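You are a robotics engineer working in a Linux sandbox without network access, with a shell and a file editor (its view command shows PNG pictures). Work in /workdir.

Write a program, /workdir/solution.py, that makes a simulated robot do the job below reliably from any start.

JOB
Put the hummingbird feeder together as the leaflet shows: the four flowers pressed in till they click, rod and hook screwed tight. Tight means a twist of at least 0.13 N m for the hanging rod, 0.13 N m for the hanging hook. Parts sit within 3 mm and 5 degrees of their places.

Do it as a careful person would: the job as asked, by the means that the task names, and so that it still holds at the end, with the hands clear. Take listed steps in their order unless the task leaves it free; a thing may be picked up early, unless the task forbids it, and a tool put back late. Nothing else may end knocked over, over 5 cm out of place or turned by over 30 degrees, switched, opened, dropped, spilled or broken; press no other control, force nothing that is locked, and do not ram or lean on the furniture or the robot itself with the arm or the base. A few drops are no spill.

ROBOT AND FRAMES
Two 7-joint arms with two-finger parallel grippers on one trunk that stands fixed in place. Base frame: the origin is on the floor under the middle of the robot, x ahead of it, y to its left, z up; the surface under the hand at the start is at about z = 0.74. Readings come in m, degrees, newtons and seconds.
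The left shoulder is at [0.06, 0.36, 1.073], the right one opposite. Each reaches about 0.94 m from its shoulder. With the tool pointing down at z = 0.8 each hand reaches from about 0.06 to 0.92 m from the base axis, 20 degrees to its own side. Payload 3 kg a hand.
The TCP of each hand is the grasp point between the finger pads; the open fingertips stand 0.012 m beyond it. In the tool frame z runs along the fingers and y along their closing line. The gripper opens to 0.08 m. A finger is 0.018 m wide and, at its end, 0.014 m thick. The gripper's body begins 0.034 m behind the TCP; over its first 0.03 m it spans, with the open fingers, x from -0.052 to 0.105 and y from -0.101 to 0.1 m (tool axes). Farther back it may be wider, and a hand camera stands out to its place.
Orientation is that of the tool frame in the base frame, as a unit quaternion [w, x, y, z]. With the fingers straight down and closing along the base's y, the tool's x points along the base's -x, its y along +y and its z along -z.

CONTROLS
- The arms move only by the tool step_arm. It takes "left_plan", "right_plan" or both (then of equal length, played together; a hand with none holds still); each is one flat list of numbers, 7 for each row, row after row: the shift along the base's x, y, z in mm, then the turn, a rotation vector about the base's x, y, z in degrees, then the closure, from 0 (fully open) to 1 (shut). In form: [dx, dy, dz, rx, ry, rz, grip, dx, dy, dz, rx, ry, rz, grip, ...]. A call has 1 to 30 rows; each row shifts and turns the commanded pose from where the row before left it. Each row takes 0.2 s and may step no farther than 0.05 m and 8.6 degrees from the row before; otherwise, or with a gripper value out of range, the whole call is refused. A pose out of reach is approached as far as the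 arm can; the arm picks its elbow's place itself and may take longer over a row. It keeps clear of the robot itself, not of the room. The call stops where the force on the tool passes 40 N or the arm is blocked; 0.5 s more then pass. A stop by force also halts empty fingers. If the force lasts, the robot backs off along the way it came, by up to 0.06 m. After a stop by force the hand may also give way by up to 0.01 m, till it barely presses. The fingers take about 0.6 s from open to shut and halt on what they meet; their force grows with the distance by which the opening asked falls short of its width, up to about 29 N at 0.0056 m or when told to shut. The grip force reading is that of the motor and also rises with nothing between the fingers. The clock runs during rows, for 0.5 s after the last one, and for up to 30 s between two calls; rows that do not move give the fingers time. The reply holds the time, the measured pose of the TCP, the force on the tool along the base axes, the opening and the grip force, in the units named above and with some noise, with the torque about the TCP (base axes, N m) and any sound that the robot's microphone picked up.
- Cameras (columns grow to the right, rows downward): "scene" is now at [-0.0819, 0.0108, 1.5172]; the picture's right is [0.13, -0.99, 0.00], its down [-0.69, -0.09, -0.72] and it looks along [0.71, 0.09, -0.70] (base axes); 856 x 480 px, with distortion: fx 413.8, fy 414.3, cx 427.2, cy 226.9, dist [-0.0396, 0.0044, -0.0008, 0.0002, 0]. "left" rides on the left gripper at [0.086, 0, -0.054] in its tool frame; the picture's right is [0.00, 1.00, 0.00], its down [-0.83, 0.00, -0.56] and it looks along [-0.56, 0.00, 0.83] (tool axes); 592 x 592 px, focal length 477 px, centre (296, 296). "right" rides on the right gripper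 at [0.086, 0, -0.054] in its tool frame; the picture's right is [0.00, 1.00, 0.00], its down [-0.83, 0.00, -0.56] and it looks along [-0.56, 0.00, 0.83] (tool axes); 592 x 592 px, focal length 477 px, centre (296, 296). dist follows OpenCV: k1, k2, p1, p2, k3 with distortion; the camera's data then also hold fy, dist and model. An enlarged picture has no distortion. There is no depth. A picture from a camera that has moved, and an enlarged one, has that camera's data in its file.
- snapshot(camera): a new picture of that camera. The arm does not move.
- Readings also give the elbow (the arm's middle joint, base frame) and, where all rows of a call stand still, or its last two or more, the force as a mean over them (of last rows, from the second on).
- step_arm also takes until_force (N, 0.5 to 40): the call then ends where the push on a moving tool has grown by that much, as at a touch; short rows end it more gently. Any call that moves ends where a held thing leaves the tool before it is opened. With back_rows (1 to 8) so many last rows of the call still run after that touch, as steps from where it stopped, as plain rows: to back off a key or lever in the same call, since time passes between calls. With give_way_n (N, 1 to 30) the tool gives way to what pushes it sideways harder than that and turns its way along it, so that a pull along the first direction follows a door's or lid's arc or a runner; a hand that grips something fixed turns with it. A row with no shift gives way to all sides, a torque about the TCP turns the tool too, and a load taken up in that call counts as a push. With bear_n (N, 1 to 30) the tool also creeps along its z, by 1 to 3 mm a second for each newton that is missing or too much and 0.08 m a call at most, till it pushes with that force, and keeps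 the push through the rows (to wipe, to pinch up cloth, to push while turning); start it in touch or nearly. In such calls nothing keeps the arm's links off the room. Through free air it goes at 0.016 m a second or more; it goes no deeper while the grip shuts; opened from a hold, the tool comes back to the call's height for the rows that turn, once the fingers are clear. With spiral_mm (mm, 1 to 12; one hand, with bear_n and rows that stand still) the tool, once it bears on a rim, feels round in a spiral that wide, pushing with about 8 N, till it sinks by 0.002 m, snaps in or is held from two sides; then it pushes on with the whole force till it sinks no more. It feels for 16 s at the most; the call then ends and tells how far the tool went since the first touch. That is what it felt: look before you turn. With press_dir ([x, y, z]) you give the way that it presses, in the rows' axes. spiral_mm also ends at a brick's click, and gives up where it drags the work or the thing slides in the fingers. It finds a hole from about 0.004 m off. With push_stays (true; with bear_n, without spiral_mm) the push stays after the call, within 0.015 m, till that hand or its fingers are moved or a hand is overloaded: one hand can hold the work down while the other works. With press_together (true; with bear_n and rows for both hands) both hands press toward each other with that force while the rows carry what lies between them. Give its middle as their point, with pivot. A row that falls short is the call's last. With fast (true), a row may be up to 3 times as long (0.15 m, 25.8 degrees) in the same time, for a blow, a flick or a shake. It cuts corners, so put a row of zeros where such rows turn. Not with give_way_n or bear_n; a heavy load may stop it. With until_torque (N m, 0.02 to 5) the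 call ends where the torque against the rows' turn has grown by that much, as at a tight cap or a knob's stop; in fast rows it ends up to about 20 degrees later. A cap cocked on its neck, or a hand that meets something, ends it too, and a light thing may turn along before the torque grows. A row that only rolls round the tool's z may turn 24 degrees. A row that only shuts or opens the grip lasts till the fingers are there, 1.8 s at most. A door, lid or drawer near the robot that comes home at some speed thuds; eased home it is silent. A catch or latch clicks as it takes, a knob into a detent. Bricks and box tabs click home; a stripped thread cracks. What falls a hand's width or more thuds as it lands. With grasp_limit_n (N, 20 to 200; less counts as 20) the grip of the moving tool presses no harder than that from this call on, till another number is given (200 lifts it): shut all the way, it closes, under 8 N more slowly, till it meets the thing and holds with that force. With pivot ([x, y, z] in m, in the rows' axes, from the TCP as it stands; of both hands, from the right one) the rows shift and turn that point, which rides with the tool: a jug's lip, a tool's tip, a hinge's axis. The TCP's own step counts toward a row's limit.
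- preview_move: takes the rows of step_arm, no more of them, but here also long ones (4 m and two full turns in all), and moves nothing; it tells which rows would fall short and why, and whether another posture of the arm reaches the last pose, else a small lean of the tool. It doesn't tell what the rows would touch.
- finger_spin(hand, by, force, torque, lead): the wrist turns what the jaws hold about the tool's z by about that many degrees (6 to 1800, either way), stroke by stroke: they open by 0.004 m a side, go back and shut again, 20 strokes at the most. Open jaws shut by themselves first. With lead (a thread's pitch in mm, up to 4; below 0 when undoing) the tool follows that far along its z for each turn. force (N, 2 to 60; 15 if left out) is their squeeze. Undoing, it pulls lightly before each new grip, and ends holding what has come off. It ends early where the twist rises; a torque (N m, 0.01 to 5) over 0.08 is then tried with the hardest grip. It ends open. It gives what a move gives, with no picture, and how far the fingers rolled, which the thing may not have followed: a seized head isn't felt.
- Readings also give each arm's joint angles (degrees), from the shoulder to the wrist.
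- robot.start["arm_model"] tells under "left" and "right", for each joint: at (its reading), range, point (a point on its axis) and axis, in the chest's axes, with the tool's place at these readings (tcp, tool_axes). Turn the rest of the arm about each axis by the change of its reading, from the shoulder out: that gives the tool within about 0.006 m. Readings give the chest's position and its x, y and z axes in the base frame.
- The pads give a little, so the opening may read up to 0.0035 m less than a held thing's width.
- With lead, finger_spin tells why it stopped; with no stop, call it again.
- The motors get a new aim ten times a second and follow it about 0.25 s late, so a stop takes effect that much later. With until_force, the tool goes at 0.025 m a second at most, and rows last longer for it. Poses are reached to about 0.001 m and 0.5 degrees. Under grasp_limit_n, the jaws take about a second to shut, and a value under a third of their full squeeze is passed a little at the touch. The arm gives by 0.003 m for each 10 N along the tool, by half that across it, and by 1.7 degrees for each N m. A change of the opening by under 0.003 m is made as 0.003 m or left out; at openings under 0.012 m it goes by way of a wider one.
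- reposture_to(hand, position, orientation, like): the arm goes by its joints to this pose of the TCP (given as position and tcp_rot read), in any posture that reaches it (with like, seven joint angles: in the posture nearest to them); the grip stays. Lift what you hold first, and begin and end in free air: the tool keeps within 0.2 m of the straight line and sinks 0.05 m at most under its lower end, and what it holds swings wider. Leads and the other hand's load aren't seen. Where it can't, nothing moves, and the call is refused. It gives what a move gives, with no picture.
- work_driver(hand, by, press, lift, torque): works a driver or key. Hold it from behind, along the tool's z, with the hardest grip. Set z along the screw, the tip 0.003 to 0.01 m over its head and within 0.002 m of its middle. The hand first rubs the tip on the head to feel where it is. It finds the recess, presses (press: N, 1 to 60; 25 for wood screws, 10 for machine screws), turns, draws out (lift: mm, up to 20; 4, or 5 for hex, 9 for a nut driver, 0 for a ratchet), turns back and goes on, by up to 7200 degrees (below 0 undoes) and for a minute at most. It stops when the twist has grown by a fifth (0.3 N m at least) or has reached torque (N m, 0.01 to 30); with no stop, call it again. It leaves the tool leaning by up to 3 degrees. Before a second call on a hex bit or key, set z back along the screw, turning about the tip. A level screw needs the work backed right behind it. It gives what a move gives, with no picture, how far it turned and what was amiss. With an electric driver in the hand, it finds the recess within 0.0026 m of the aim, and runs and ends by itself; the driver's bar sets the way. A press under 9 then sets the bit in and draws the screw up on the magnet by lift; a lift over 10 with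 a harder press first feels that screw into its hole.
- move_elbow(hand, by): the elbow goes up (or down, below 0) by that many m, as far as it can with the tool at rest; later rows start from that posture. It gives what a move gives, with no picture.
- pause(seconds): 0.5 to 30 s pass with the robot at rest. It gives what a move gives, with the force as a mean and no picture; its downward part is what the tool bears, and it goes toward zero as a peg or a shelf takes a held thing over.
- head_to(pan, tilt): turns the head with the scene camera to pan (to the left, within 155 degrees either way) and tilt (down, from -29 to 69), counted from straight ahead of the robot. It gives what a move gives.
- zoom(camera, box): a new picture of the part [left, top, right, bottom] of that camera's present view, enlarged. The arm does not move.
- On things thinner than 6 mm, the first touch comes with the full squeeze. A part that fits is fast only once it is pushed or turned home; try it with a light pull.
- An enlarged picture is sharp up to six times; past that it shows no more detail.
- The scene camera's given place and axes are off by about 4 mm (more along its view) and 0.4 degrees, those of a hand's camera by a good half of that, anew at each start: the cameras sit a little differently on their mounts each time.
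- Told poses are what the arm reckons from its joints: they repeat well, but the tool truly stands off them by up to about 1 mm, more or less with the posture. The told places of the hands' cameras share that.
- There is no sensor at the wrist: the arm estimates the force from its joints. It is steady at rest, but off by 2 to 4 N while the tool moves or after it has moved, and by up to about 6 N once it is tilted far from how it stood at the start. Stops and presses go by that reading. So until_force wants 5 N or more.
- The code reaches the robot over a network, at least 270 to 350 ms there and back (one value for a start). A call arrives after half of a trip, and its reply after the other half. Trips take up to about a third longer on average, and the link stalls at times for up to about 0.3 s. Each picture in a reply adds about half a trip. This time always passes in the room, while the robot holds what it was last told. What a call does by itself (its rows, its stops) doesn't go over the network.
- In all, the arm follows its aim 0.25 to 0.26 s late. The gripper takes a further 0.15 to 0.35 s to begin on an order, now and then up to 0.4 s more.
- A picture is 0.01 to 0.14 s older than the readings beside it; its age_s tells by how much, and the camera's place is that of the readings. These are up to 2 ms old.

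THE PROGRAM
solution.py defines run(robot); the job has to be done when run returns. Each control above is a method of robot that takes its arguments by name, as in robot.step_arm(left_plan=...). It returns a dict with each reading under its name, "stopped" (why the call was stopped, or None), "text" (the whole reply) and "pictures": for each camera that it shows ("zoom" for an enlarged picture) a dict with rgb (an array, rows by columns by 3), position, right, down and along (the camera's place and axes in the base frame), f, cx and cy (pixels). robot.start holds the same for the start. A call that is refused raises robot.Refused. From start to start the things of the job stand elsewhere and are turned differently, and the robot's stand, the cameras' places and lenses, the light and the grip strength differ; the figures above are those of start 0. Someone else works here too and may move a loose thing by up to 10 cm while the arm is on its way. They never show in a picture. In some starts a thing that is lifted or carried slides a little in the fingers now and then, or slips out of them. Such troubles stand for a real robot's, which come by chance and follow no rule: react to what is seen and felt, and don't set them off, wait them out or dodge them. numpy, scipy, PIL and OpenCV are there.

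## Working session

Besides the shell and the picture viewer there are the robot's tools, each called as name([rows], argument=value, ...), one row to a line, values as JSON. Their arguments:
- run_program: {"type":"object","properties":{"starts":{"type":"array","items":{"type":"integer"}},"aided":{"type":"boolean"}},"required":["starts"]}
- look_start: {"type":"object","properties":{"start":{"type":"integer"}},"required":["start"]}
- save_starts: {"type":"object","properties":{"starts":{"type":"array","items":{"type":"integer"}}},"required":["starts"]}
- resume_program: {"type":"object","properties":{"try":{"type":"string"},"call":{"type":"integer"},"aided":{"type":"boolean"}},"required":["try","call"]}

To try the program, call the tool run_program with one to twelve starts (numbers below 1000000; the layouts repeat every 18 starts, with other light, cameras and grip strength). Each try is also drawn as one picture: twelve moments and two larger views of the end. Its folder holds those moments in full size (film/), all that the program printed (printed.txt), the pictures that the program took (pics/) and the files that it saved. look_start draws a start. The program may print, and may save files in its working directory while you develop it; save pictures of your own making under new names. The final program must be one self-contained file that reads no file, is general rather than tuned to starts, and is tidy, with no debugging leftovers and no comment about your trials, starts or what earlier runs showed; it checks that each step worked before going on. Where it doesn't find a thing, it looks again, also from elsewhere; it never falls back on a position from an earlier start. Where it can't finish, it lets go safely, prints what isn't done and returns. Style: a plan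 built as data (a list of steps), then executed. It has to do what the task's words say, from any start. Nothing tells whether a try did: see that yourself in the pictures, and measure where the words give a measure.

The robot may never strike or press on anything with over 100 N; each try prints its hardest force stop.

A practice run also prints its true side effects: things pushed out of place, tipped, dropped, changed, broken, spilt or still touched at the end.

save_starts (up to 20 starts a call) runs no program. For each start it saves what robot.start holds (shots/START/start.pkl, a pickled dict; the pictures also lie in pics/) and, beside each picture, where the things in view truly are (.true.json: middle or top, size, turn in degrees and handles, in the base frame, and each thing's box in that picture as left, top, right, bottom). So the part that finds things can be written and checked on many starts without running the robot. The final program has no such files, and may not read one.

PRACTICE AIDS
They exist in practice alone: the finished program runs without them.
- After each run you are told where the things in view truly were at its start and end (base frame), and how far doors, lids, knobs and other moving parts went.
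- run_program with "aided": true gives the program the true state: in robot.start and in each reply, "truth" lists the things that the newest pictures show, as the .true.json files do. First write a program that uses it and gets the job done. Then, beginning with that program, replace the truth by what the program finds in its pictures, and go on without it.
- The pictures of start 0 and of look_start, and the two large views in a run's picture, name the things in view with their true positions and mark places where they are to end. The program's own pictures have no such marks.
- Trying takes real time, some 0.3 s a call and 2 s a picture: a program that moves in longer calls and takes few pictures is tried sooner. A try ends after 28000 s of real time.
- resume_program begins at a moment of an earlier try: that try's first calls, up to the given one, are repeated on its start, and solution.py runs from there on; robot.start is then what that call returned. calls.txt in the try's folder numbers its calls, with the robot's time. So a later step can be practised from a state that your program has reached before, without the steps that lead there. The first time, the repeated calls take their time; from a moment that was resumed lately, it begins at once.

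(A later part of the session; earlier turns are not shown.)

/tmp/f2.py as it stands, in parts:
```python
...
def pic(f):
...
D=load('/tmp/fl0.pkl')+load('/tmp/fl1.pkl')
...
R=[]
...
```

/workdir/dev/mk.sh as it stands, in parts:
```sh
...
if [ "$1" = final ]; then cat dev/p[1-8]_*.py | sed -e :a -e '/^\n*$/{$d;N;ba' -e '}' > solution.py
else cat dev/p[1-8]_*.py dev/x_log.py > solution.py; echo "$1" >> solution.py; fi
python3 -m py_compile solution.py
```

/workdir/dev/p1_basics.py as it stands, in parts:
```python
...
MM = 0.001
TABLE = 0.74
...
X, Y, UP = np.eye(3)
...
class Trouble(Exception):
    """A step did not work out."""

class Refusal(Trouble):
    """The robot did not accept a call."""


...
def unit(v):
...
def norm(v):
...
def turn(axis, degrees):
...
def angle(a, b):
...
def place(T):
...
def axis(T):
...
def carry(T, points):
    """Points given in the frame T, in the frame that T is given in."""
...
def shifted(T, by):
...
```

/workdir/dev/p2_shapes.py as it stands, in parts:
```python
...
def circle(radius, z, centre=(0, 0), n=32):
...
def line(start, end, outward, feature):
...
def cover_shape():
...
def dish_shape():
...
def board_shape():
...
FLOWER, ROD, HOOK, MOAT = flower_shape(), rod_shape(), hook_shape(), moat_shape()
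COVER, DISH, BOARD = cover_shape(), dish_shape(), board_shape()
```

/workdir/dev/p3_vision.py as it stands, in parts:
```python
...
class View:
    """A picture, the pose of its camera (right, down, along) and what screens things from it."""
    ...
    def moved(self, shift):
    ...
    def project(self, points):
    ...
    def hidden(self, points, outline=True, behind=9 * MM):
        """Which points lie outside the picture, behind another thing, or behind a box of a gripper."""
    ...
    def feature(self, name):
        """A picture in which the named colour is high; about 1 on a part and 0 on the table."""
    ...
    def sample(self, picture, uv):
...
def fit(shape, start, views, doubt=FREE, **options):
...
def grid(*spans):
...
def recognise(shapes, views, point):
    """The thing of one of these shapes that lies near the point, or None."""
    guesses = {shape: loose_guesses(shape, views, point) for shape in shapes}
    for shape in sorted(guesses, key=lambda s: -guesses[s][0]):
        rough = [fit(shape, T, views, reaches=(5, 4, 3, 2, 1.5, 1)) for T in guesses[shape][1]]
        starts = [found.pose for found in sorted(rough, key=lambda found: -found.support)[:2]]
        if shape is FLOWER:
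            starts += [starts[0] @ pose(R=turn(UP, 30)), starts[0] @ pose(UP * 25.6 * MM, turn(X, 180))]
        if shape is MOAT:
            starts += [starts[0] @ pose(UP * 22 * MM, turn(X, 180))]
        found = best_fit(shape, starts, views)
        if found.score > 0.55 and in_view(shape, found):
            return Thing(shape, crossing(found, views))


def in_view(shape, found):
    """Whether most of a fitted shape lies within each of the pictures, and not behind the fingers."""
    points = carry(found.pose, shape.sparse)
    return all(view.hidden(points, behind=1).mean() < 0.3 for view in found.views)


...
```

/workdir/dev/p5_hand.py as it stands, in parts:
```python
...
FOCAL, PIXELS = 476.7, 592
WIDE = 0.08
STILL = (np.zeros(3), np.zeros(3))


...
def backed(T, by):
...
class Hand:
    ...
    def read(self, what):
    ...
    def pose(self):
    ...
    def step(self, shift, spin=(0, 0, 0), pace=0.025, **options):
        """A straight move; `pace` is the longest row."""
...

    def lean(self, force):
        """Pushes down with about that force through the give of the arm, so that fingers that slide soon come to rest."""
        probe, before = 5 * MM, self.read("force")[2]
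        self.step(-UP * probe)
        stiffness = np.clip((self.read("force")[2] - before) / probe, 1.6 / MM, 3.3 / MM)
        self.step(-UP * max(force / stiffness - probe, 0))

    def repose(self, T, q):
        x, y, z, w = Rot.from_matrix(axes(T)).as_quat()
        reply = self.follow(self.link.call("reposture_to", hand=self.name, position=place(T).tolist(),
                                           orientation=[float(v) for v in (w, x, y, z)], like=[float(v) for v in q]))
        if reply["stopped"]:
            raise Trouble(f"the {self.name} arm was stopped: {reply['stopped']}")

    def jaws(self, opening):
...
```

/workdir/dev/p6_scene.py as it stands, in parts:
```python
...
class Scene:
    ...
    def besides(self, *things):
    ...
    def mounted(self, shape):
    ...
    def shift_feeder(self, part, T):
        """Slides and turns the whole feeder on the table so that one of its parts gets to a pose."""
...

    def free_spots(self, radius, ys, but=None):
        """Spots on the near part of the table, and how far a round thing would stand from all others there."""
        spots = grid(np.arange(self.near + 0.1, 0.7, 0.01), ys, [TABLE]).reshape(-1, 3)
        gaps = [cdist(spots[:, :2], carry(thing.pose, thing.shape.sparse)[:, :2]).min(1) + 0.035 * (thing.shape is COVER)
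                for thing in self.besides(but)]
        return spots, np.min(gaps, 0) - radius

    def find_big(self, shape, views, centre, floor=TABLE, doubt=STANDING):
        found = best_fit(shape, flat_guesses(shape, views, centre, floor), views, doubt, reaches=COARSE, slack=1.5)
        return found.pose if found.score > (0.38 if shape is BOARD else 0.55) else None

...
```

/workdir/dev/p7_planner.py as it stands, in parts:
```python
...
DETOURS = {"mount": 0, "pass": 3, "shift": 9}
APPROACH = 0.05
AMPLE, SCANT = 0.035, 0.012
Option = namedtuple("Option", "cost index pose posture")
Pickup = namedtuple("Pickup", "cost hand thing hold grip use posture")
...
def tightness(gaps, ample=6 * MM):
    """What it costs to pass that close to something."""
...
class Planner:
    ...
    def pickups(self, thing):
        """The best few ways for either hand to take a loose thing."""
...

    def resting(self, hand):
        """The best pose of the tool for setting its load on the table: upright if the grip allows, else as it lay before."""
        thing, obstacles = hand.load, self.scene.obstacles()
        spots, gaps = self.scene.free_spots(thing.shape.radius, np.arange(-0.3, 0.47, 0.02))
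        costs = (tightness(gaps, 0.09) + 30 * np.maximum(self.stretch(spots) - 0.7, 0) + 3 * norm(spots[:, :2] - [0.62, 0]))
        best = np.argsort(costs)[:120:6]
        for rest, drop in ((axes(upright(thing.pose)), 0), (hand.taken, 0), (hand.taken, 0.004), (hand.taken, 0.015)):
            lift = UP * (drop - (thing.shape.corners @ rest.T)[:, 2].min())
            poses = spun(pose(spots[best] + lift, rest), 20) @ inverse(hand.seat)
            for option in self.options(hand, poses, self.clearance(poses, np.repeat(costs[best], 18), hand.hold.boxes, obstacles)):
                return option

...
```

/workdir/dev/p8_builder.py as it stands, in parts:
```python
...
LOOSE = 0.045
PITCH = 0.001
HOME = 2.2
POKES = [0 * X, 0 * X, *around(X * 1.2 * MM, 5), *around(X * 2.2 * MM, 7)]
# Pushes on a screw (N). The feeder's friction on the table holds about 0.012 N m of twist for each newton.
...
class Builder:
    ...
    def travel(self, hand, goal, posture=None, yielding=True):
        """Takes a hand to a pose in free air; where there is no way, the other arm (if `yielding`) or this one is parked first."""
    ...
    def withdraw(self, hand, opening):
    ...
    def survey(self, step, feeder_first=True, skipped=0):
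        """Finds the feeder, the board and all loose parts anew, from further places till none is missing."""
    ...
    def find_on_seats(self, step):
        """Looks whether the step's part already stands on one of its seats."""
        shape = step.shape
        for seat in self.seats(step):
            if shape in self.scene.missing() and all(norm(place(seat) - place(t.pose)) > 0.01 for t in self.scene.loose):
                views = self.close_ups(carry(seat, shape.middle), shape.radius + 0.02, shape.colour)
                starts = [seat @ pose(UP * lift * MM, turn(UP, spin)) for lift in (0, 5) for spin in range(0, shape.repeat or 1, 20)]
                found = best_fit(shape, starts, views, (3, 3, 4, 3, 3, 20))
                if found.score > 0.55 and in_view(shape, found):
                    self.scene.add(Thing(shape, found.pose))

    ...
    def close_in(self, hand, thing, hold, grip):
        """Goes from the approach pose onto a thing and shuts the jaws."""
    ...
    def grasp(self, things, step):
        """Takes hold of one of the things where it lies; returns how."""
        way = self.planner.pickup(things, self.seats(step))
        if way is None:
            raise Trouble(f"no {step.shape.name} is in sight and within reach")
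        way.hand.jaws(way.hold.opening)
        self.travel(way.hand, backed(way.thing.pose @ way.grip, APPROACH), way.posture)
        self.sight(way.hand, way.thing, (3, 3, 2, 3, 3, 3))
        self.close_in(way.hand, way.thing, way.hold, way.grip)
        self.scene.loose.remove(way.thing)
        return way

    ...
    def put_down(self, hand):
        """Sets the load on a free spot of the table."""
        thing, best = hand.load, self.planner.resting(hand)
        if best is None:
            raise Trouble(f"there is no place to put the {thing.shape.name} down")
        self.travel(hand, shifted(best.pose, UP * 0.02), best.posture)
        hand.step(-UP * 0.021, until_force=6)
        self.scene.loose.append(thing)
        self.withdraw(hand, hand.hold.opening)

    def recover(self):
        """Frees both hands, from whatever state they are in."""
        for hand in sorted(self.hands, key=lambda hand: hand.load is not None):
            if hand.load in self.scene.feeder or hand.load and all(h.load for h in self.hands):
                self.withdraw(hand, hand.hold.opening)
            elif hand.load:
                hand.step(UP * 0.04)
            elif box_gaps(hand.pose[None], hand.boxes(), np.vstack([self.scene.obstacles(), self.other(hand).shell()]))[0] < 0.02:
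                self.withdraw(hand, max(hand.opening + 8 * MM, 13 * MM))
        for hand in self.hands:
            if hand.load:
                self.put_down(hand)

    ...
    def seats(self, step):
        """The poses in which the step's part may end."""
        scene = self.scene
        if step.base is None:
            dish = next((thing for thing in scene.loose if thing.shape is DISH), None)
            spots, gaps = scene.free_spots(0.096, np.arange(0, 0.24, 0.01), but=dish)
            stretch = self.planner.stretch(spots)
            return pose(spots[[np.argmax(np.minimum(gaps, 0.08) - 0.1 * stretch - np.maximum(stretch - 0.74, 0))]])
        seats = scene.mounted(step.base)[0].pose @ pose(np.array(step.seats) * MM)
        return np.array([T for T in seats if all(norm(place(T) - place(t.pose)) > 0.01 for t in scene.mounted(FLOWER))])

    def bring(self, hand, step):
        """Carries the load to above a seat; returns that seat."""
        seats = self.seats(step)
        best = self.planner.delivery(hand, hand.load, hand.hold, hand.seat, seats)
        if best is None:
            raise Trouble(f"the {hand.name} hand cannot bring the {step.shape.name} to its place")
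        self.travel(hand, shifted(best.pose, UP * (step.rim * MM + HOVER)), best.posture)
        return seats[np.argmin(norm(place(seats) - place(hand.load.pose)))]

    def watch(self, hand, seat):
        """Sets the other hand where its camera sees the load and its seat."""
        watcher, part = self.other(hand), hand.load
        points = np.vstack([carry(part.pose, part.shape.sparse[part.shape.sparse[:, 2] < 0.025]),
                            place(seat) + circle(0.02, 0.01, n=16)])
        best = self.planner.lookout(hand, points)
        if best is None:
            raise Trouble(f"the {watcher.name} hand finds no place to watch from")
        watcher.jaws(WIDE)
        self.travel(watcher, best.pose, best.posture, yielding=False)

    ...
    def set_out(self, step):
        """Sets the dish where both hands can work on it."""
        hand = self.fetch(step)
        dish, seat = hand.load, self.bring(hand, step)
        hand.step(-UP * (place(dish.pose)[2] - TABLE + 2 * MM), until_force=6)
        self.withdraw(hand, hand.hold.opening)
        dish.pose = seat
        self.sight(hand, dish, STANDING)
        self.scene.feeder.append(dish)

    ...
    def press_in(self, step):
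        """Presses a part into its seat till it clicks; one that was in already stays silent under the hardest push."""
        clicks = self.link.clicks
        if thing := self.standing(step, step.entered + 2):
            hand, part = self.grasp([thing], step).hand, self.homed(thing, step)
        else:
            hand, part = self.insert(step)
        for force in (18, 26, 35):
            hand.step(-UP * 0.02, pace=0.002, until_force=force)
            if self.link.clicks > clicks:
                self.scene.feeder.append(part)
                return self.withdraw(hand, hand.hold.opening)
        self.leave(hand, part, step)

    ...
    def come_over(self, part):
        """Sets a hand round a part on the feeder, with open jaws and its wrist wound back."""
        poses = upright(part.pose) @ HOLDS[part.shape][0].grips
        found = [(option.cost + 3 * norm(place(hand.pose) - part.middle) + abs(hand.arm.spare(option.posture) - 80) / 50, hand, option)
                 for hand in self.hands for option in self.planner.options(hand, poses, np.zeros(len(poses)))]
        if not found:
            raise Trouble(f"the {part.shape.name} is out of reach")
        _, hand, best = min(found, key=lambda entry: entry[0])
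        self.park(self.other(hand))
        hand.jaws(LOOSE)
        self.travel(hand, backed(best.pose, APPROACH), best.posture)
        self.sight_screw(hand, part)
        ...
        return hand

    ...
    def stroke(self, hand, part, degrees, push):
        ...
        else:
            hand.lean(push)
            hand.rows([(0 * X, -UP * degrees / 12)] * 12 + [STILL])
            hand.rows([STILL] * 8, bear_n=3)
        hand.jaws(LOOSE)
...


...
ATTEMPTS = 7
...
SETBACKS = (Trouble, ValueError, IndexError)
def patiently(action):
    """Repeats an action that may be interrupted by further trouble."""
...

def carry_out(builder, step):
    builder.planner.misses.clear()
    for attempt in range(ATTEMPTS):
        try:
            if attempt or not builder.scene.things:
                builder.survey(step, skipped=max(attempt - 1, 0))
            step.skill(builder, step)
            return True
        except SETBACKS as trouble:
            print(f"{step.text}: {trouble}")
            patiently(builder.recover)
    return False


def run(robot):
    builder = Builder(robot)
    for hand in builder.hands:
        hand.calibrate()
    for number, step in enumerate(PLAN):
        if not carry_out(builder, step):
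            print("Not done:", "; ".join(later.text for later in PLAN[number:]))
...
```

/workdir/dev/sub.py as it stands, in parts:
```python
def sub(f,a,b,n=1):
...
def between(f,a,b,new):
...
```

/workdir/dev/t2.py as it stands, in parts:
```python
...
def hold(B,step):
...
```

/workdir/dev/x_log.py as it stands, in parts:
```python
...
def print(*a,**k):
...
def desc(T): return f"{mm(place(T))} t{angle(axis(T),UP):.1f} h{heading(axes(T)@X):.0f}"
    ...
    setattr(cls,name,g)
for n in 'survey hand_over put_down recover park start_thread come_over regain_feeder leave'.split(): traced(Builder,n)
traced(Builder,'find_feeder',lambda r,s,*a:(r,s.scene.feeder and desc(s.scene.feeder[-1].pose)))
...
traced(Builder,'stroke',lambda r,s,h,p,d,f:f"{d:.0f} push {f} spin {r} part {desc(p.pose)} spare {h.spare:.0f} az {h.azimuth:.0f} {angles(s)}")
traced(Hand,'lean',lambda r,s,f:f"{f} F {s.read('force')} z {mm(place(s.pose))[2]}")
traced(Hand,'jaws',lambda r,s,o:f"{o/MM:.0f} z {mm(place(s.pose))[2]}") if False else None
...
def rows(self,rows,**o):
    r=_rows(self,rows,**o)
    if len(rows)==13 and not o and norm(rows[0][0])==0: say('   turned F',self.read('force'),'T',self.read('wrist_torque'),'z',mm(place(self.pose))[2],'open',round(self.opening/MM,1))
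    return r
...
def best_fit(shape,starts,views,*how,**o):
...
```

```bash
cd /workdir; cat > /tmp/ed3.py <<'EOF'
exec(open('/workdir/dev/sub.py').read())
sub('p1_basics.py','''class Refusal(Trouble):''','''class NoRoom(Trouble):
    """There is no pose from which to do something."""


class Refusal(Trouble):''')
# flower's way up
between('p3_vision.py','''        if shape is FLOWER:
            starts +=''','''        if found.score > 0.55 and in_view''','''        if shape is FLOWER:
            starts += [starts[0] @ pose(R=turn(UP, 30)), starts[0] @ FLIPS[shape]]
        found = best_fit(shape, starts, views)
        if shape in FLIPS:
            found = max(found, fit(shape, found.pose @ FLIPS[shape], views),
                        key=lambda way: way.support + (150 * knob_evidence(way) if shape is FLOWER else 0))
''')
sub('p3_vision.py','''def in_view(shape, found):''','''def knob_evidence(found):
    """A flower's outline can look alike from both ends: above 0 if its knob's hole shows dark where it should, below 0 if not."""
    evidence = 0
    bore, face = (carry(found.pose, np.array([circle(r, 23, n=16) for r in radii]) * MM) for radii in ((.5, 1, 1.5, 2), (4.5, 5.5)))
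    for view in found.views:
        if unit(view.eye - place(found.pose)) @ axis(found.pose) > 0.6 and not view.hidden(bore[0], False).any():
            inner, outer = (view.sample(view.feature("dark"), view.project(points)) for points in (bore, face))
            evidence += np.clip(np.percentile(inner, 80) - np.median(outer) - 0.6, -0.5, 0.5)
    return evidence


def in_view(shape, found):''')
sub('p2_shapes.py','''COVER, DISH, BOARD = cover_shape(), dish_shape(), board_shape()
''','''COVER, DISH, BOARD = cover_shape(), dish_shape(), board_shape()
FLIPS = {FLOWER: pose(UP * 25.6 * MM, turn(X, 180)), MOAT: pose(UP * 22 * MM, turn(X, 180))}
''')
# lean
between('p5_hand.py','''    def lean(self, force):''','''    def repose''','''    def lean(self, force, floor):
        """Pushes down step by step till it bears with that force, or the fingers have slid down to a height."""
        for _ in range(6):
            missing = force - self.read("force")[2]
            if missing > 2 and place(self.pose)[2] > floor:
                self.step(-UP * missing / STIFFNESS)

''')
sub('p5_hand.py','''WIDE = 0.08
''','''WIDE = 0.08
STIFFNESS = 3000
''')
sub('p8_builder.py','''            hand.lean(push)
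            hand.rows([(0 * X, -UP * degrees / 12)] * 12 + [STILL])
''','''            floor = place(hand.pose)[2] - 4 * MM
            for _ in range(3):
                hand.lean(push, floor)
                hand.rows([(0 * X, -UP * degrees / 12)] * 4 + [STILL])
''')
# spots
between('p6_scene.py','''    def free_spots(''','''    def find_big''','''    def spots(self, ys):
        """Spots on the near part of the table."""
        return grid(np.arange(self.near + 0.1, 0.7, 0.01), ys, [TABLE]).reshape(-1, 3)

    def gaps(self, spots, radius, but=()):
        """How far a round thing would stand from the others at those spots."""
        gaps = [cdist(spots[:, :2], carry(thing.pose, thing.shape.sparse)[:, :2]).min(1) + 0.035 * (thing.shape is COVER)
                for thing in self.besides(*but)]
        return np.min([np.ones(len(spots)), *gaps], 0) - radius

''')
sub('p7_planner.py','''        spots, gaps = self.scene.free_spots(thing.shape.radius, np.arange(-0.3, 0.47, 0.02))
        costs = (tightness(gaps, 0.09) + 30 * np.maximum(self.stretch(spots) - 0.7, 0) + 3 * norm(spots[:, :2] - [0.62, 0]))
''','''        spots = self.scene.spots(np.arange(-0.3, 0.47, 0.02))
        costs = (tightness(self.scene.gaps(spots, thing.shape.radius), 0.09) + 30 * np.maximum(self.stretch(spots) - 0.7, 0)
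                 + 3 * norm(spots[:, :2] - [0.62, 0]))
''')
sub('p7_planner.py','''    def resting(self, hand):''','''    def workplace(self, start=None):
        """The best spot for the feeder; given a start, another one to which it can slide in a straight line."""
        scene, spots = self.scene, self.scene.spots(np.arange(0, 0.24, 0.01))
        own, stretch = scene.feeder + [thing for thing in scene.loose if thing.shape is DISH], self.stretch(spots)
        merit = np.minimum(scene.gaps(spots, PERCH, own), 0.08) - 0.1 * stretch - np.maximum(stretch - 0.74, 0)
        if start is not None:
            gaps = np.array([scene.gaps(start + share * (spots - start), PERCH, own) for share in np.linspace(0, 1, 9)])
            merit -= (gaps.min(0) < np.minimum(gaps[0], 0.01) - 2 * MM) | (norm((spots - start)[:, :2]) < 0.04)
        return spots[np.argmax(merit)]

    def resting(self, hand):''')
sub('p7_planner.py','''APPROACH = 0.05
''','''APPROACH = 0.05
PERCH = 0.096
''')
between('p8_builder.py','''            dish = next((thing for thing in scene.loose if thing.shape is DISH), None)''','''        seats = scene.mounted(step.base)''','''            return pose([self.planner.workplace()])
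''')
sub('p8_builder.py','''    def recover(self):''','''    def make_room(self):
        """Slides the feeder by its topmost part to another free spot."""
        top = [part for part in self.scene.feeder if part.shape is not FLOWER][-1]
        way = min((way for way in self.planner.pickups(top) if way.use == "mount"), key=lambda way: way.cost, default=None)
        if way is None:
            raise Trouble("the feeder offers no grip by which to move it")
        hand, start = way.hand, place(top.pose)
        hand.jaws(way.hold.opening)
        self.travel(hand, backed(top.pose @ way.grip, APPROACH), way.posture)
        self.close_in(hand, top, way.hold, way.grip)
        hand.load, gripped = None, place(hand.pose)
        hand.step((self.planner.workplace(start) - start) * (1, 1, 0), until_force=10)
        self.scene.shift_feeder(top, shifted(top.pose, place(hand.pose) - gripped))
        self.withdraw(hand, way.hold.opening)

    def recover(self):''')
sub('p8_builder.py','''raise Trouble(f"no {step.shape.name} is in sight''','''raise NoRoom(f"no {step.shape.name} is in sight''')
sub('p8_builder.py','''raise Trouble(f"the {hand.name} hand cannot bring''','''raise NoRoom(f"the {hand.name} hand cannot bring''')
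sub('p8_builder.py','''raise Trouble(f"the {watcher.name} hand finds no place''','''raise NoRoom(f"the {watcher.name} hand finds no place''')
sub('p8_builder.py','''raise Trouble(f"the {part.shape.name} is out of reach''','''raise NoRoom(f"the {part.shape.name} is out of reach''')
between('p8_builder.py','''def carry_out(''','''def run(robot)''','''def carry_out(builder, step):
    """Tries a step, after any trouble with a fresh look; where there is still no room, the feeder is moved."""
    builder.planner.misses.clear()
    cramped = False
    for attempt in range(ATTEMPTS):
        try:
            if cramped and builder.scene.feeder:
                builder.make_room()
            if attempt or not builder.scene.things:
                builder.survey(step, skipped=max(attempt - 1, 0))
            step.skill(builder, step)
            return True
        except SETBACKS as trouble:
            print(f"{step.text}: {trouble}")
            cramped = attempt > 0 and isinstance(trouble, NoRoom)
            patiently(builder.recover)
    return False


''')
sub('p8_builder.py','''hand.step(-UP * 0.021, until_force=6)''','''hand.step(-UP * 0.021, pace=GENTLE, until_force=6)''')
sub('p8_builder.py','''- TABLE + 2 * MM), until_force=6)''','''- TABLE + 2 * MM), pace=GENTLE, until_force=6)''')
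sub('p8_builder.py','''pace=0.002, until_force=force''','''pace=GENTLE, until_force=force''')
sub('p8_builder.py','''PITCH = 0.001
''','''PITCH = 0.001
GENTLE = 0.002
''')
sub('x_log.py','''lambda r,s,f:f"{f} F''','''lambda r,s,f,fl:f"{f} F''')
sub('x_log.py','''if len(rows)==13 and not o''','''if len(rows)==5 and not o and norm(rows[0][1])>1''')
sub('x_log.py','''for n in 'survey hand_over''','''for n in 'survey make_room hand_over''')
EOF
python3 /tmp/ed3.py && dev/mk.sh "LIMIT=2500" && grep -n "free_spots" dev/p*.py; cat > /tmp/f3.py <<'EOF'
exec(open('/tmp/f2.py').read().split('def hollow')[0])
bad=0
for fa,fb,bl,T in D[int(sys.argv[1])::2]:
    vs=[View(*pic(f),(),b) for f,b in zip((fa,fb),bl)]
    t=recognise({FLOWER},vs,carry(T,FLOWER.middle)+[.002,-.002,.001])
    if t is None or angle(axis(t.pose),axis(T))>10: print(fa[14:25],fa[-12:-9],desc(T),'->',t and desc(t.pose))
EOF
export OMP_NUM_THREADS=1 OPENBLAS_NUM_THREADS=1; python3 /tmp/f3.py 0 & python3 /tmp/f3.py 1; wait
```

```text
042_start52 018 [667.1, 6.8, 770.1] t178.7 h-48 -> [667.5, 7.0, 744.3] t1.0 h-48
044_start42 306 [638.1, -8.1, 760.6] t140.6 h147 -> [653.9, -12.7, 740.9] t40.9 h-141
044_start42 345 [638.2, -8.5, 760.3] t140.8 h147 -> [653.9, -12.8, 740.5] t40.5 h148
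044_start42 439 [638.1, -8.2, 760.4] t140.7 h148 -> [653.9, -12.6, 740.4] t40.4 h148
044_start42 136 [638.0, -7.7, 761.1] t140.9 h-143 -> [653.7, -12.5, 741.2] t40.8 h147
```

run_program(starts=[40,42,54,55,57,58,59,60,61,62,63,64])

```text
start 40: the program ran to its end; ended at 973 s after 578 calls; force stops 0; side effects: none; picture: runs/045_start40/film.png
truly, at the start (base frame, m): nectar dish middle [0.76, 0.075, 0.772], turned 5.0 degrees; feeder cover middle [0.664, 0.35, 0.752], turned -50.0 degrees; ant moat middle [0.858, -0.061, 0.752], turned -67.0 degrees; feeder flower middle [0.642, -0.017, 0.751], turned 129.0 degrees; feeder flower middle [0.727, -0.061, 0.759], turned -154.0 degrees; feeder flower middle [0.637, -0.108, 0.751], turned 112.0 degrees; feeder flower middle [0.672, -0.186, 0.759], turned -118.0 degrees; hanging rod middle [0.767, -0.135, 0.812], turned -90.0 degrees; hanging hook middle [0.776, -0.23, 0.759], turned -78.0 degrees; feeder parts board middle [0.735, -0.135, 0.753], turned -90.0 degrees
truly, at the end (base frame, m): feeder cover middle [0.577, 0.141, 0.78], turned -75.0 degrees; ant moat middle [0.577, 0.142, 0.898], turned 50.0 degrees; feeder flower middle [0.527, 0.128, 0.781], turned 134.0 degrees; feeder flower middle [0.59, 0.091, 0.781], turned -165.0 degrees; feeder flower middle [0.564, 0.192, 0.781], turned 151.0 degrees; feeder flower middle [0.627, 0.155, 0.781], turned -165.0 degrees; hanging rod middle [0.577, 0.141, 0.856], turned -137.0 degrees; hanging hook middle [0.577, 0.141, 0.941], turned 136.0 degrees
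[  70  105.8] press in flower 1: the flower is not where it should be

start 42: the program ran to its end; ended at 1016 s after 577 calls; force stops 0; side effects: none; picture: runs/045_start42/film.png
truly, at the start (base frame, m): nectar dish middle [0.774, 0.117, 0.772], turned 2.0 degrees; feeder cover middle [0.672, 0.372, 0.752], turned 92.0 degrees; ant moat middle [0.767, -0.073, 0.76], turned -90.0 degrees; feeder flower middle [0.671, -0.141, 0.759], turned -175.0 degrees; feeder flower middle [0.793, 0.022, 0.751], turned 173.0 degrees; feeder flower middle [0.816, -0.303, 0.753], turned 139.0 degrees; feeder flower middle [0.649, -0.016, 0.751], turned 65.0 degrees; hanging rod middle [0.767, -0.135, 0.812], turned -90.0 degrees; hanging hook middle [0.736, -0.211, 0.756], turned -30.0 degrees; feeder parts board middle [0.735, -0.135, 0.753], turned -90.0 degrees
truly, at the end (base frame, m): feeder cover middle [0.576, 0.159, 0.78], turned 17.0 degrees; ant moat middle [0.577, 0.159, 0.898], turned -55.0 degrees; feeder flower middle [0.591, 0.109, 0.781], turned -61.0 degrees; feeder flower middle [0.527, 0.144, 0.781], turned 135.0 degrees; feeder flower middle [0.626, 0.174, 0.781], turned -179.0 degrees; feeder flower middle [0.561, 0.208, 0.781], turned 2.0 degrees; hanging rod middle [0.576, 0.159, 0.856], turned 169.0 degrees; hanging hook middle [0.576, 0.159, 0.941], turned -116.0 degrees
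[  95  159.7] press in flower 2: the flower is not where it should be

start 54: the program ran to its end; ended at 958 s after 560 calls; force stops 0; side effects: none; picture: runs/045_start54/film.png
truly, at the start (base frame, m): nectar dish middle [0.768, 0.102, 0.772], turned -135.0 degrees; feeder cover middle [0.633, 0.36, 0.752], turned -82.0 degrees; ant moat middle [0.858, -0.124, 0.752], turned -72.0 degrees; feeder flower middle [0.641, -0.103, 0.751], turned -128.0 degrees; feeder flower middle [0.718, -0.304, 0.753], turned 149.0 degrees; feeder flower middle [0.639, -0.201, 0.751], turned -6.0 degrees; feeder flower middle [0.81, -0.309, 0.751], turned 44.0 degrees; hanging rod middle [0.767, -0.135, 0.812], turned -90.0 degrees; hanging hook middle [0.727, -0.056, 0.758], turned 161.0 degrees; feeder parts board middle [0.735, -0.135, 0.753], turned -90.0 degrees
truly, at the end (base frame, m): feeder cover middle [0.565, 0.134, 0.78], turned -66.0 degrees; ant moat middle [0.564, 0.135, 0.898], turned 10.0 degrees; feeder flower middle [0.612, 0.155, 0.781], turned -138.0 degrees; feeder flower middle [0.586, 0.087, 0.781], turned 157.0 degrees; feeder flower middle [0.544, 0.182, 0.781], turned 70.0 degrees; feeder flower middle [0.517, 0.113, 0.781], turned -8.0 degrees; hanging rod middle [0.565, 0.135, 0.856], turned -109.0 degrees; hanging hook middle [0.564, 0.135, 0.941], turned -52.0 degrees

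start 55: the program ran to its end; ended at 921 s after 517 calls; force stops 0; side effects: none; picture: runs/045_start55/film.png
truly, at the start (base frame, m): nectar dish middle [0.787, 0.116, 0.772], turned -88.0 degrees; feeder cover middle [0.655, 0.334, 0.752], turned -101.0 degrees; ant moat middle [0.767, -0.073, 0.76], turned -90.0 degrees; feeder flower middle [0.678, 0.029, 0.753], turned 14.0 degrees; feeder flower middle [0.638, -0.12, 0.751], turned 171.0 degrees; feeder flower middle [0.827, -0.26, 0.751], turned 171.0 degrees; feeder flower middle [0.641, -0.163, 0.751], turned -82.0 degrees; hanging rod middle [0.767, -0.135, 0.812], turned -90.0 degrees; hanging hook middle [0.671, -0.219, 0.778], turned -43.0 degrees; feeder parts board middle [0.735, -0.135, 0.753], turned -90.0 degrees
truly, at the end (base frame, m): nectar dish middle [0.558, 0.151, 0.772], turned -102.0 degrees; feeder cover middle [0.558, 0.151, 0.78], turned -76.0 degrees; ant moat middle [0.558, 0.15, 0.898], turned 23.0 degrees; feeder flower middle [0.545, 0.201, 0.781], turned 103.0 degrees; feeder flower middle [0.608, 0.163, 0.781], turned -15.0 degrees; feeder flower middle [0.507, 0.138, 0.781], turned 14.0 degrees; feeder flower middle [0.571, 0.1, 0.781], turned 45.0 degrees; hanging rod middle [0.558, 0.151, 0.856], turned -82.0 degrees; hanging hook middle [0.558, 0.15, 0.941], turned 128.0 degrees

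start 57: the program ran to its end; ended at 1010 s after 561 calls; force stops 0; side effects: none; picture: runs/045_start57/film.png
truly, at the start (base frame, m): nectar dish middle [0.739, 0.157, 0.772], turned 0.0 degrees; feeder cover middle [0.762, 0.367, 0.752], turned 84.0 degrees; ant moat middle [0.766, -0.029, 0.76], turned -91.0 degrees; feeder flower middle [0.723, -0.085, 0.759], turned 91.0 degrees; feeder flower middle [0.636, 0.002, 0.751], turned -67.0 degrees; feeder flower middle [0.778, 0.083, 0.751], turned -108.0 degrees; feeder flower middle [0.635, -0.177, 0.751], turned -99.0 degrees; hanging rod middle [0.766, -0.091, 0.812], turned -91.0 degrees; hanging hook middle [0.763, -0.183, 0.756], turned -94.0 degrees; feeder parts board middle [0.734, -0.091, 0.753], turned -91.0 degrees
truly, at the end (base frame, m): feeder cover middle [0.568, 0.184, 0.78], turned -111.0 degrees; ant moat middle [0.568, 0.184, 0.899], turned -58.0 degrees; feeder flower middle [0.586, 0.233, 0.781], turned 176.0 degrees; feeder flower middle [0.55, 0.136, 0.781], turned -116.0 degrees; feeder flower middle [0.519, 0.203, 0.781], turned -34.0 degrees; feeder flower middle [0.617, 0.166, 0.781], turned -126.0 degrees; hanging rod middle [0.569, 0.184, 0.857], turned -52.0 degrees; hanging hook middle [0.569, 0.184, 0.941], turned 57.0 degrees

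start 58: the program ran to its end; ended at 1024 s after 593 calls; force stops 0; side effects: none; picture: runs/045_start58/film.png
truly, at the start (base frame, m): nectar dish middle [0.76, 0.075, 0.772], turned 5.0 degrees; feeder cover middle [0.664, 0.35, 0.752], turned -50.0 degrees; ant moat middle [0.858, -0.061, 0.752], turned -67.0 degrees; feeder flower middle [0.642, -0.017, 0.751], turned 129.0 degrees; feeder flower middle [0.727, -0.061, 0.759], turned -154.0 degrees; feeder flower middle [0.637, -0.108, 0.751], turned 112.0 degrees; feeder flower middle [0.672, -0.186, 0.759], turned -118.0 degrees; hanging rod middle [0.767, -0.135, 0.812], turned -90.0 degrees; hanging hook middle [0.776, -0.23, 0.759], turned -78.0 degrees; feeder parts board middle [0.735, -0.135, 0.753], turned -90.0 degrees
truly, at the end (base frame, m): feeder cover middle [0.573, 0.153, 0.78], turned -126.0 degrees; ant moat middle [0.573, 0.154, 0.898], turned -85.0 degrees; feeder flower middle [0.542, 0.111, 0.781], turned -127.0 degrees; feeder flower middle [0.53, 0.184, 0.781], turned 159.0 degrees; feeder flower middle [0.603, 0.195, 0.781], turned -22.0 degrees; feeder flower middle [0.615, 0.123, 0.781], turned 143.0 degrees; hanging rod middle [0.573, 0.153, 0.856], turned 152.0 degrees; hanging hook middle [0.573, 0.153, 0.941], turned 56.0 degrees
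[  34   45.1] set the dish out: the dish slipped out of the left hand
[ 109  169.6] press in flower 1: the flower slipped out of the right hand

start 59: the program ran to its end; ended at 1296 s after 797 calls; force stops 0; side effects: none; picture: runs/045_start59/film.png
truly, at the start (base frame, m): nectar dish middle [0.776, 0.177, 0.772], turned 31.0 degrees; feeder cover middle [0.616, 0.441, 0.752], turned 23.0 degrees; ant moat middle [0.848, -0.019, 0.752], turned -139.0 degrees; feeder flower middle [0.714, -0.214, 0.751], turned 79.0 degrees; feeder flower middle [0.787, -0.248, 0.751], turned 44.0 degrees; feeder flower middle [0.724, -0.158, 0.759], turned -109.0 degrees; feeder flower middle [0.64, -0.043, 0.751], turned 50.0 degrees; hanging rod middle [0.767, -0.085, 0.812], turned -90.0 degrees; hanging hook middle [0.767, -0.127, 0.756], turned -147.0 degrees; feeder parts board middle [0.735, -0.085, 0.753], turned -90.0 degrees
truly, at the end (base frame, m): feeder cover middle [0.571, 0.192, 0.78], turned -83.0 degrees; ant moat middle [0.57, 0.193, 0.898], turned 51.0 degrees; feeder flower middle [0.519, 0.187, 0.781], turned 37.0 degrees; feeder flower middle [0.622, 0.198, 0.781], turned -39.0 degrees; feeder flower middle [0.577, 0.141, 0.781], turned -50.0 degrees; feeder flower middle [0.565, 0.244, 0.781], turned 125.0 degrees; hanging rod middle [0.571, 0.192, 0.856], turned 23.0 degrees; hanging hook middle [0.571, 0.193, 0.941], turned -134.0 degrees
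[  48   67.5] put the cover on the dish: the cover is not where it should be
[ 226  371.2] screw the rod on: the rod slipped out of the right hand
[ 529  836.2] slip the ant moat onto the rod: the moat does not go onto the rod

start 60: the program ran to its end; ended at 1008 s after 549 calls; force stops 0; side effects: none; picture: runs/045_start60/film.png
truly, at the start (base frame, m): nectar dish middle [0.774, 0.117, 0.772], turned 2.0 degrees; feeder cover middle [0.672, 0.372, 0.752], turned 92.0 degrees; ant moat middle [0.767, -0.073, 0.76], turned -90.0 degrees; feeder flower middle [0.671, -0.141, 0.759], turned -175.0 degrees; feeder flower middle [0.793, 0.022, 0.751], turned 173.0 degrees; feeder flower middle [0.816, -0.303, 0.753], turned 139.0 degrees; feeder flower middle [0.649, -0.016, 0.751], turned 65.0 degrees; hanging rod middle [0.767, -0.135, 0.812], turned -90.0 degrees; hanging hook middle [0.736, -0.211, 0.756], turned -30.0 degrees; feeder parts board middle [0.735, -0.135, 0.753], turned -90.0 degrees
truly, at the end (base frame, m): feeder cover middle [0.569, 0.154, 0.78], turned 25.0 degrees; ant moat middle [0.569, 0.154, 0.898], turned -24.0 degrees; feeder flower middle [0.616, 0.176, 0.781], turned -65.0 degrees; feeder flower middle [0.522, 0.133, 0.781], turned 129.0 degrees; feeder flower middle [0.591, 0.107, 0.781], turned -154.0 degrees; feeder flower middle [0.547, 0.202, 0.781], turned 26.0 degrees; hanging rod middle [0.569, 0.155, 0.856], turned 168.0 degrees; hanging hook middle [0.569, 0.155, 0.941], turned -120.0 degrees

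start 61: the program ran to its end; ended at 1012 s after 584 calls; force stops 0; side effects: none; picture: runs/045_start61/film.png
truly, at the start (base frame, m): nectar dish middle [0.778, 0.176, 0.772], turned -106.0 degrees; feeder cover middle [0.647, 0.431, 0.752], turned 160.0 degrees; ant moat middle [0.861, -0.125, 0.752], turned -158.0 degrees; feeder flower middle [0.763, 0.042, 0.751], turned -81.0 degrees; feeder flower middle [0.64, -0.04, 0.751], turned -123.0 degrees; feeder flower middle [0.835, -0.194, 0.751], turned -91.0 degrees; feeder flower middle [0.732, -0.21, 0.751], turned 61.0 degrees; hanging rod middle [0.767, -0.085, 0.812], turned -90.0 degrees; hanging hook middle [0.64, -0.173, 0.754], turned 114.0 degrees; feeder parts board middle [0.735, -0.085, 0.753], turned -90.0 degrees
truly, at the end (base frame, m): nectar dish middle [0.56, 0.184, 0.772], turned 37.0 degrees; feeder cover middle [0.561, 0.184, 0.78], turned 141.0 degrees; ant moat middle [0.56, 0.184, 0.898], turned 86.0 degrees; feeder flower middle [0.52, 0.216, 0.781], turned -85.0 degrees; feeder flower middle [0.593, 0.224, 0.781], turned -129.0 degrees; feeder flower middle [0.528, 0.143, 0.781], turned -83.0 degrees; feeder flower middle [0.601, 0.151, 0.781], turned 97.0 degrees; hanging rod middle [0.56, 0.184, 0.856], turned 104.0 degrees; hanging hook middle [0.56, 0.184, 0.941], turned -49.0 degrees
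[  34   45.0] set the dish out: the dish slipped out of the left hand
[  65   87.9] set the dish out: the dish slipped out of the left hand

start 62: the program ran to its end; ended at 1036 s after 599 calls; force stops 0; side effects: none; picture: runs/045_start62/film.png
truly, at the start (base frame, m): nectar dish middle [0.759, 0.155, 0.772], turned -72.0 degrees; feeder cover middle [0.725, 0.36, 0.752], turned -90.0 degrees; ant moat middle [0.767, -0.023, 0.76], turned -90.0 degrees; feeder flower middle [0.582, -0.015, 0.753], turned 120.0 degrees; feeder flower middle [0.758, -0.174, 0.759], turned -117.0 degrees; feeder flower middle [0.635, -0.121, 0.751], turned 44.0 degrees; feeder flower middle [0.722, 0.001, 0.759], turned -12.0 degrees; hanging rod middle [0.767, -0.085, 0.812], turned -90.0 degrees; hanging hook middle [0.832, -0.13, 0.748], turned -176.0 degrees; feeder parts board middle [0.735, -0.085, 0.753], turned -90.0 degrees
truly, at the end (base frame, m): feeder cover middle [0.564, 0.191, 0.78], turned -66.0 degrees; ant moat middle [0.564, 0.191, 0.898], turned 58.0 degrees; feeder flower middle [0.516, 0.17, 0.781], turned 161.0 degrees; feeder flower middle [0.585, 0.143, 0.781], turned -36.0 degrees; feeder flower middle [0.611, 0.212, 0.781], turned -126.0 degrees; feeder flower middle [0.543, 0.238, 0.781], turned -155.0 degrees; hanging rod middle [0.564, 0.191, 0.856], turned 129.0 degrees; hanging hook middle [0.564, 0.191, 0.941], turned -49.0 degrees
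[  46   57.7] set the dish out: the dish slipped out of the left hand

start 63: the program ran to its end; ended at 1145 s after 677 calls; force stops 0; side effects: none; picture: runs/045_start63/film.png
truly, at the start (base frame, m): nectar dish middle [0.813, 0.115, 0.772], turned -20.0 degrees; feeder cover middle [0.672, 0.374, 0.752], turned 79.0 degrees; ant moat middle [0.856, -0.13, 0.752], turned -7.0 degrees; feeder flower middle [0.673, -0.26, 0.751], turned 156.0 degrees; feeder flower middle [0.605, -0.132, 0.751], turned 52.0 degrees; feeder flower middle [0.786, -0.21, 0.759], turned -17.0 degrees; feeder flower middle [0.638, -0.035, 0.751], turned -38.0 degrees; hanging rod middle [0.767, -0.135, 0.812], turned -90.0 degrees; hanging hook middle [0.807, -0.263, 0.748], turned 78.0 degrees; feeder parts board middle [0.735, -0.135, 0.753], turned -90.0 degrees
truly, at the end (base frame, m): feeder cover middle [0.554, 0.15, 0.78], turned 59.0 degrees; ant moat middle [0.554, 0.15, 0.898], turned -120.0 degrees; feeder flower middle [0.581, 0.195, 0.781], turned -32.0 degrees; feeder flower middle [0.527, 0.105, 0.781], turned 118.0 degrees; feeder flower middle [0.509, 0.177, 0.781], turned 14.0 degrees; feeder flower middle [0.598, 0.123, 0.781], turned -32.0 degrees; hanging rod middle [0.554, 0.15, 0.856], turned -132.0 degrees; hanging hook middle [0.554, 0.15, 0.941], turned -51.0 degrees
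[  34   42.8] set the dish out: the dish slipped out of the left hand
[  67   91.1] set the dish out: the dish slipped out of the left hand
[ 113  167.0] set the dish out: the dish slipped out of the right hand

start 64: the program ran to its end; ended at 999 s after 578 calls; force stops 0; side effects: none; picture: runs/045_start64/film.png
truly, at the start (base frame, m): nectar dish middle [0.796, 0.116, 0.772], turned -179.0 degrees; feeder cover middle [0.654, 0.348, 0.752], turned 19.0 degrees; ant moat middle [0.869, -0.105, 0.752], turned 119.0 degrees; feeder flower middle [0.647, 0.042, 0.751], turned -97.0 degrees; feeder flower middle [0.657, -0.011, 0.765], turned 175.0 degrees; feeder flower middle [0.789, -0.164, 0.759], turned 44.0 degrees; feeder flower middle [0.681, -0.21, 0.751], turned 50.0 degrees; hanging rod middle [0.767, -0.085, 0.812], turned -90.0 degrees; hanging hook middle [0.639, -0.078, 0.75], turned 178.0 degrees; feeder parts board middle [0.735, -0.085, 0.753], turned -90.0 degrees
truly, at the end (base frame, m): feeder cover middle [0.576, 0.191, 0.78], turned 17.0 degrees; ant moat middle [0.576, 0.191, 0.898], turned -147.0 degrees; feeder flower middle [0.626, 0.206, 0.781], turned -74.0 degrees; feeder flower middle [0.592, 0.141, 0.781], turned -118.0 degrees; feeder flower middle [0.56, 0.24, 0.781], turned -118.0 degrees; feeder flower middle [0.526, 0.175, 0.781], turned 139.0 degrees; hanging rod middle [0.576, 0.191, 0.856], turned -49.0 degrees; hanging hook middle [0.576, 0.191, 0.941], turned -53.0 degrees
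[ 180  314.2] screw the rod on: the rod slipped out of the right hand
```

```bash
cd /workdir; for s in 40 42 54 55 57 58 59 60 61 62 63 64; do echo -n "$s:$(grep -c snap runs/045_start$s/log.txt) "; done; echo; grep -h "left the tool" runs/04[245]_start*/log.txt | cut -c1-170 | sed 's/  */ /g; s/stopped//; s/the held thing left the tool//' | head -40; grep -A70 "===== 8" runs/045_start59/log.txt | cut -c1-190 | grep -v "travel\|lookout" | head -36
```

```text
40:4 42:4 54:4 55:4 57:4 58:4 59:4 60:4 61:4 62:4 63:4 64:4 
[ 146 236.6] ~ step_arm right {'until_force': 10}  in row 3 (right hand):  F [1.9, -1.4, -0.1] at [554.2, 118.4, 815.2]
[ 391 675.8] ~ step_arm left {}  in row 4 (left hand):  F [-0.1, 1.8, -0.1] at [560.1, -3.9, 860.1]
[ 34 45.0] ~ step_arm left {}  in row 7 (left hand):  F [-2.9, 1.2, 0.9] at [816.4, 178.5, 836.5]
[ 126 211.2] ~ step_arm right {}  in row 1 (right hand):  F [-0.3, -0.5, 1.6] at [623.4, 75.1, 856.0]
[ 407 709.1] ~ reposture_to left {}  (left hand):  F [0.0, 0.8, 0.8] at [590.8, -115.0, 837.1]
[ 55 83.3] ~ step_arm left {}  in row 6 (left hand):  F [0.1, -0.1, -1.0] at [568.6, 160.8, 834.8]
[ 38 53.1] ~ reposture_to left {}  (left hand):  F [-0.5, 0.4, -1.0] at [698.7, 158.3, 863.4]
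[ 53 77.7] ~ step_arm left {}  in row 4 (left hand):  F [-0.8, -0.9, 0.2] at [672.6, 374.4, 796.5]
[ 170 278.4] ~ step_arm right {} heard: thud |  in row 6 (right hand):  F [1.7, -2.1, -0.4] at [682.3, -269.2, 920.4]
[ 288 483.9] ~ step_arm right {}  in row 5 (right hand):  F [-0.2, -1.9, -1.4] at [767.2, -135.3, 875.0]
[ 515 870.2] ~ step_arm left {}  in row 6 (left hand):  F [-0.6, -1.4, -0.5] at [561.5, -24.5, 794.4]
[ 53 78.6] ~ step_arm left {}  in row 8 (left hand):  F [0.1, -1.6, -1.3] at [688.6, 354.0, 818.8]
[ 34 45.1] ~ step_arm left {}  in row 9 (left hand):  F [-0.4, 0.4, -0.7] at [760.9, 75.9, 837.3]
[ 109 169.6] ~ reposture_to right {} heard: thud |  (right hand):  F [-0.7, 1.6, 1.4] at [639.1, -62.8, 859.4]
[ 65 87.9] ~ step_arm left {}  in row 7 (left hand):  F [-0.3, -1.7, -1.0] at [774.4, 176.8, 830.5]
[ 34 42.8] ~ step_arm left {}  in row 7 (left hand):  F [0.6, 0.6, -1.5] at [812.8, 114.4, 834.5]
[ 67 91.1] ~ reposture_to left {}  (left hand):  F [-1.5, 1.1, -1.2] at [633.0, 121.4, 863.6]
[ 113 167.0] ~ step_arm right {}  in row 8 (right hand):  F [-0.9, 0.2, -1.7] at [649.7, 117.6, 837.0]
[ 403  666.2] ===== 8 slip the ant moat onto the rod
[ 403  666.2]  pickup  -> right mount hold0 cost 2.2 [848.4, -19.3, 740.1] t0.2 h57
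[ 408  675.6]  sight right moat v1s5 0.99 moved(tool) [-0.4, -0.2, -1.0] 0.2deg [847.6, -19.1, 740.8] t0.1 h57
[ 412  683.5]  take moat -> 47.8
[ 414  686.2]  sight right moat v1s1 0.89 moved(tool) [-0.1, 0.0, 0.2] 1.1deg [848.5, -18.8, 789.9] t1.1 h57
[ 420  697.2]  compare moat 0.90 0.82 part [562.7, 187.7, 935.4] t0.5 h15 by [-0.1, -0.0, 0.3] base [562.6, 187.0, 792.3] t0.2 h166 by [0.5, -0.4, 0.2]
[ 424  704.8]    ~ step_arm right {'until_force': 6} stopped in row 2 (right hand): force F [-1.2, -0.3, 0.5] at [561.1, 189.5, 933.3]
[ 425  706.1]    ~ step_arm right {'until_force': 6} stopped in row 1 (right hand): force F [-1.5, 0.3, -0.3] at [561.1, 189.5, 933.3]
[ 428  707.6]  compare moat 0.89 0.78 part [562.1, 186.6, 934.8] t0.3 h15 by [-0.1, -0.0, -0.0] base [562.4, 187.2, 792.8] t0.2 h166 by [-0.2, 0.3, 0.8]
[ 432  715.1]    ~ step_arm right {'until_force': 6} stopped in row 2 (right hand): force F [-1.5, 0.3, 0.4] at [560.2, 189.6, 933.2]
[ 433  716.4]    ~ step_arm right {'until_force': 6} stopped in row 1 (right hand): force F [-1.3, -0.2, -0.1] at [560.3, 189.7, 933.2]
[ 436  718.0]  compare moat 0.88 0.79 part [562.2, 187.0, 935.6] t0.3 h15 by [0.0, -0.0, -0.0] base [562.5, 187.3, 792.3] t0.2 h167 by [0.1, 0.2, 0.2]
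[ 440  725.0]    ~ step_arm right {'until_force': 6} stopped in row 1 (right hand): force F [-1.2, -0.6, 2.0] at [562.0, 190.1, 944.1]
[ 441  726.4]    ~ step_arm right {'until_force': 6} stopped in row 1 (right hand): force F [-1.1, -0.6, 1.6] at [562.0, 189.8, 943.9]
[ 444  727.8]  compare moat 0.87 0.80 part [563.9, 187.3, 935.1] t0.6 h14 by [0.1, -0.0, 0.1] base [562.8, 187.2, 792.3] t0.2 h166 by [0.3, -0.1, 0.2]
[ 448  734.9]    ~ step_arm right {'until_force': 6} stopped in row 1 (right hand): force F [-2.4, -0.4, 1.6] at [561.4, 190.3, 943.9]
[ 449  736.3]    ~ step_arm right {'until_force': 6} stopped in row 1 (right hand): force F [-1.6, 1.0, 1.0] at [561.5, 190.7, 944.1]
[ 452  737.7]  compare moat 0.88 0.81 part [562.4, 187.9, 935.0] t0.1 h16 by [-0.1, 0.1, -0.0] base [562.6, 187.3, 792.6] t0.1 h167 by [-0.2, 0.2, 0.6]
[ 456  745.3]    ~ step_arm right {'until_force': 6} stopped in row 2 (right hand): force F [-0.7, 0.4, 0.6] at [560.5, 189.4, 933.0]
[ 457  746.6]    ~ step_arm right {'until_force': 6} stopped in row 1 (right hand): force F [-1.3, 0.1, 0.1] at [560.5, 189.4, 933.0]
[ 460  748.2]  compare moat 0.88 0.79 part [560.7, 188.2, 935.3] t0.0 h17 by [-0.0, -0.0, 0.0] base [562.5, 187.6, 792.5] t0.1 h167 by [-0.1, 0.3, 0.4]
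[ 464  755.3]    ~ step_arm right {'until_force': 6} stopped in row 1 (right hand): force F [-0.8, 0.5, 1.8] at [558.8, 189.0, 944.1]
[ 465  757.0]    ~ step_arm right {'until_force': 6} stopped in row 2 (right hand): force F [-1.6, 0.2, 2.5] at [559.4, 188.6, 933.0]
[ 468  758.4]  compare moat 0.89 0.82 part [561.2, 186.9, 935.6] t0.1 h17 by [0.0, -0.0, 0.1] base [562.2, 187.4, 792.6] t0.1 h166 by [-0.4, -0.2, 0.5]
[ 472  765.5]    ~ step_arm right {'until_force': 6} stopped in row 1 (right hand): force F [-1.3, 1.1, -0.4] at [561.3, 187.5, 943.4]
[ 473  766.8]    ~ step_arm right {'until_force': 6} stopped in row 1 (right hand): force F [-0.6, 0.7, 1.3] at [561.4, 187.5, 943.3]
[ 476  768.2]  compare moat 0.87 0.78 part [562.6, 186.3, 935.5] t0.3 h16 by [-0.0, 0.0, -0.0] base [561.9, 187.1, 792.4] t0.1 h167 by [-0.3, -0.2, 0.4]
[ 480  775.3]    ~ step_arm right {'until_force': 6} stopped in row 1 (right hand): force F [-0.4, -0.8, 1.3] at [562.3, 188.8, 943.9]
[ 481  776.7]    ~ step_arm right {'until_force': 6} stopped in row 1 (right hand): force F [-1.1, -0.4, 1.9] at [562.3, 188.6, 943.9]
[ 484  778.1]  compare moat 0.87 0.75 part [564.1, 186.7, 935.6] t0.3 h16 by [-0.0, 0.0, 0.0] base [562.4, 186.7, 792.5] t0.2 h168 by [0.5, -0.3, 0.4]
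[ 488  785.2]    ~ step_arm right {'until_force': 6} stopped in row 1 (right hand): force F [-0.5, 0.4, 2.3] at [561.9, 190.2, 943.9]
[ 489  786.7]    ~ step_arm right {'until_force': 6} stopped in row 1 (right hand): force F [-0.2, 0.1, 1.0] at [561.9, 190.1, 943.9]
[ 492  788.1]  compare moat 0.87 0.79 part [563.8, 188.2, 935.4] t0.2 h16 by [-0.0, -0.0, 0.1] base [562.4, 187.1, 792.8] t0.1 h168 by [-0.2, 0.5, 0.8]
[ 496  795.2]    ~ step_arm right {'until_force': 6} stopped in row 1 (right hand): force F [-1.5, -0.9, 2.1] at [560.1, 190.5, 943.8]
[ 497  796.5]    ~ step_arm right {'until_force': 6} stopped in row 1 (right hand): force F [-0.6, -0.8, 2.2] at [560.1, 190.7, 943.8]
[ 500  798.0]  compare moat 0.88 0.77 part [561.6, 189.4, 935.4] t0.2 h15 by [0.0, -0.0, 0.0] base [562.4, 187.1, 792.4] t0.1 h167 by [0.1, 0.1, 0.3]
```

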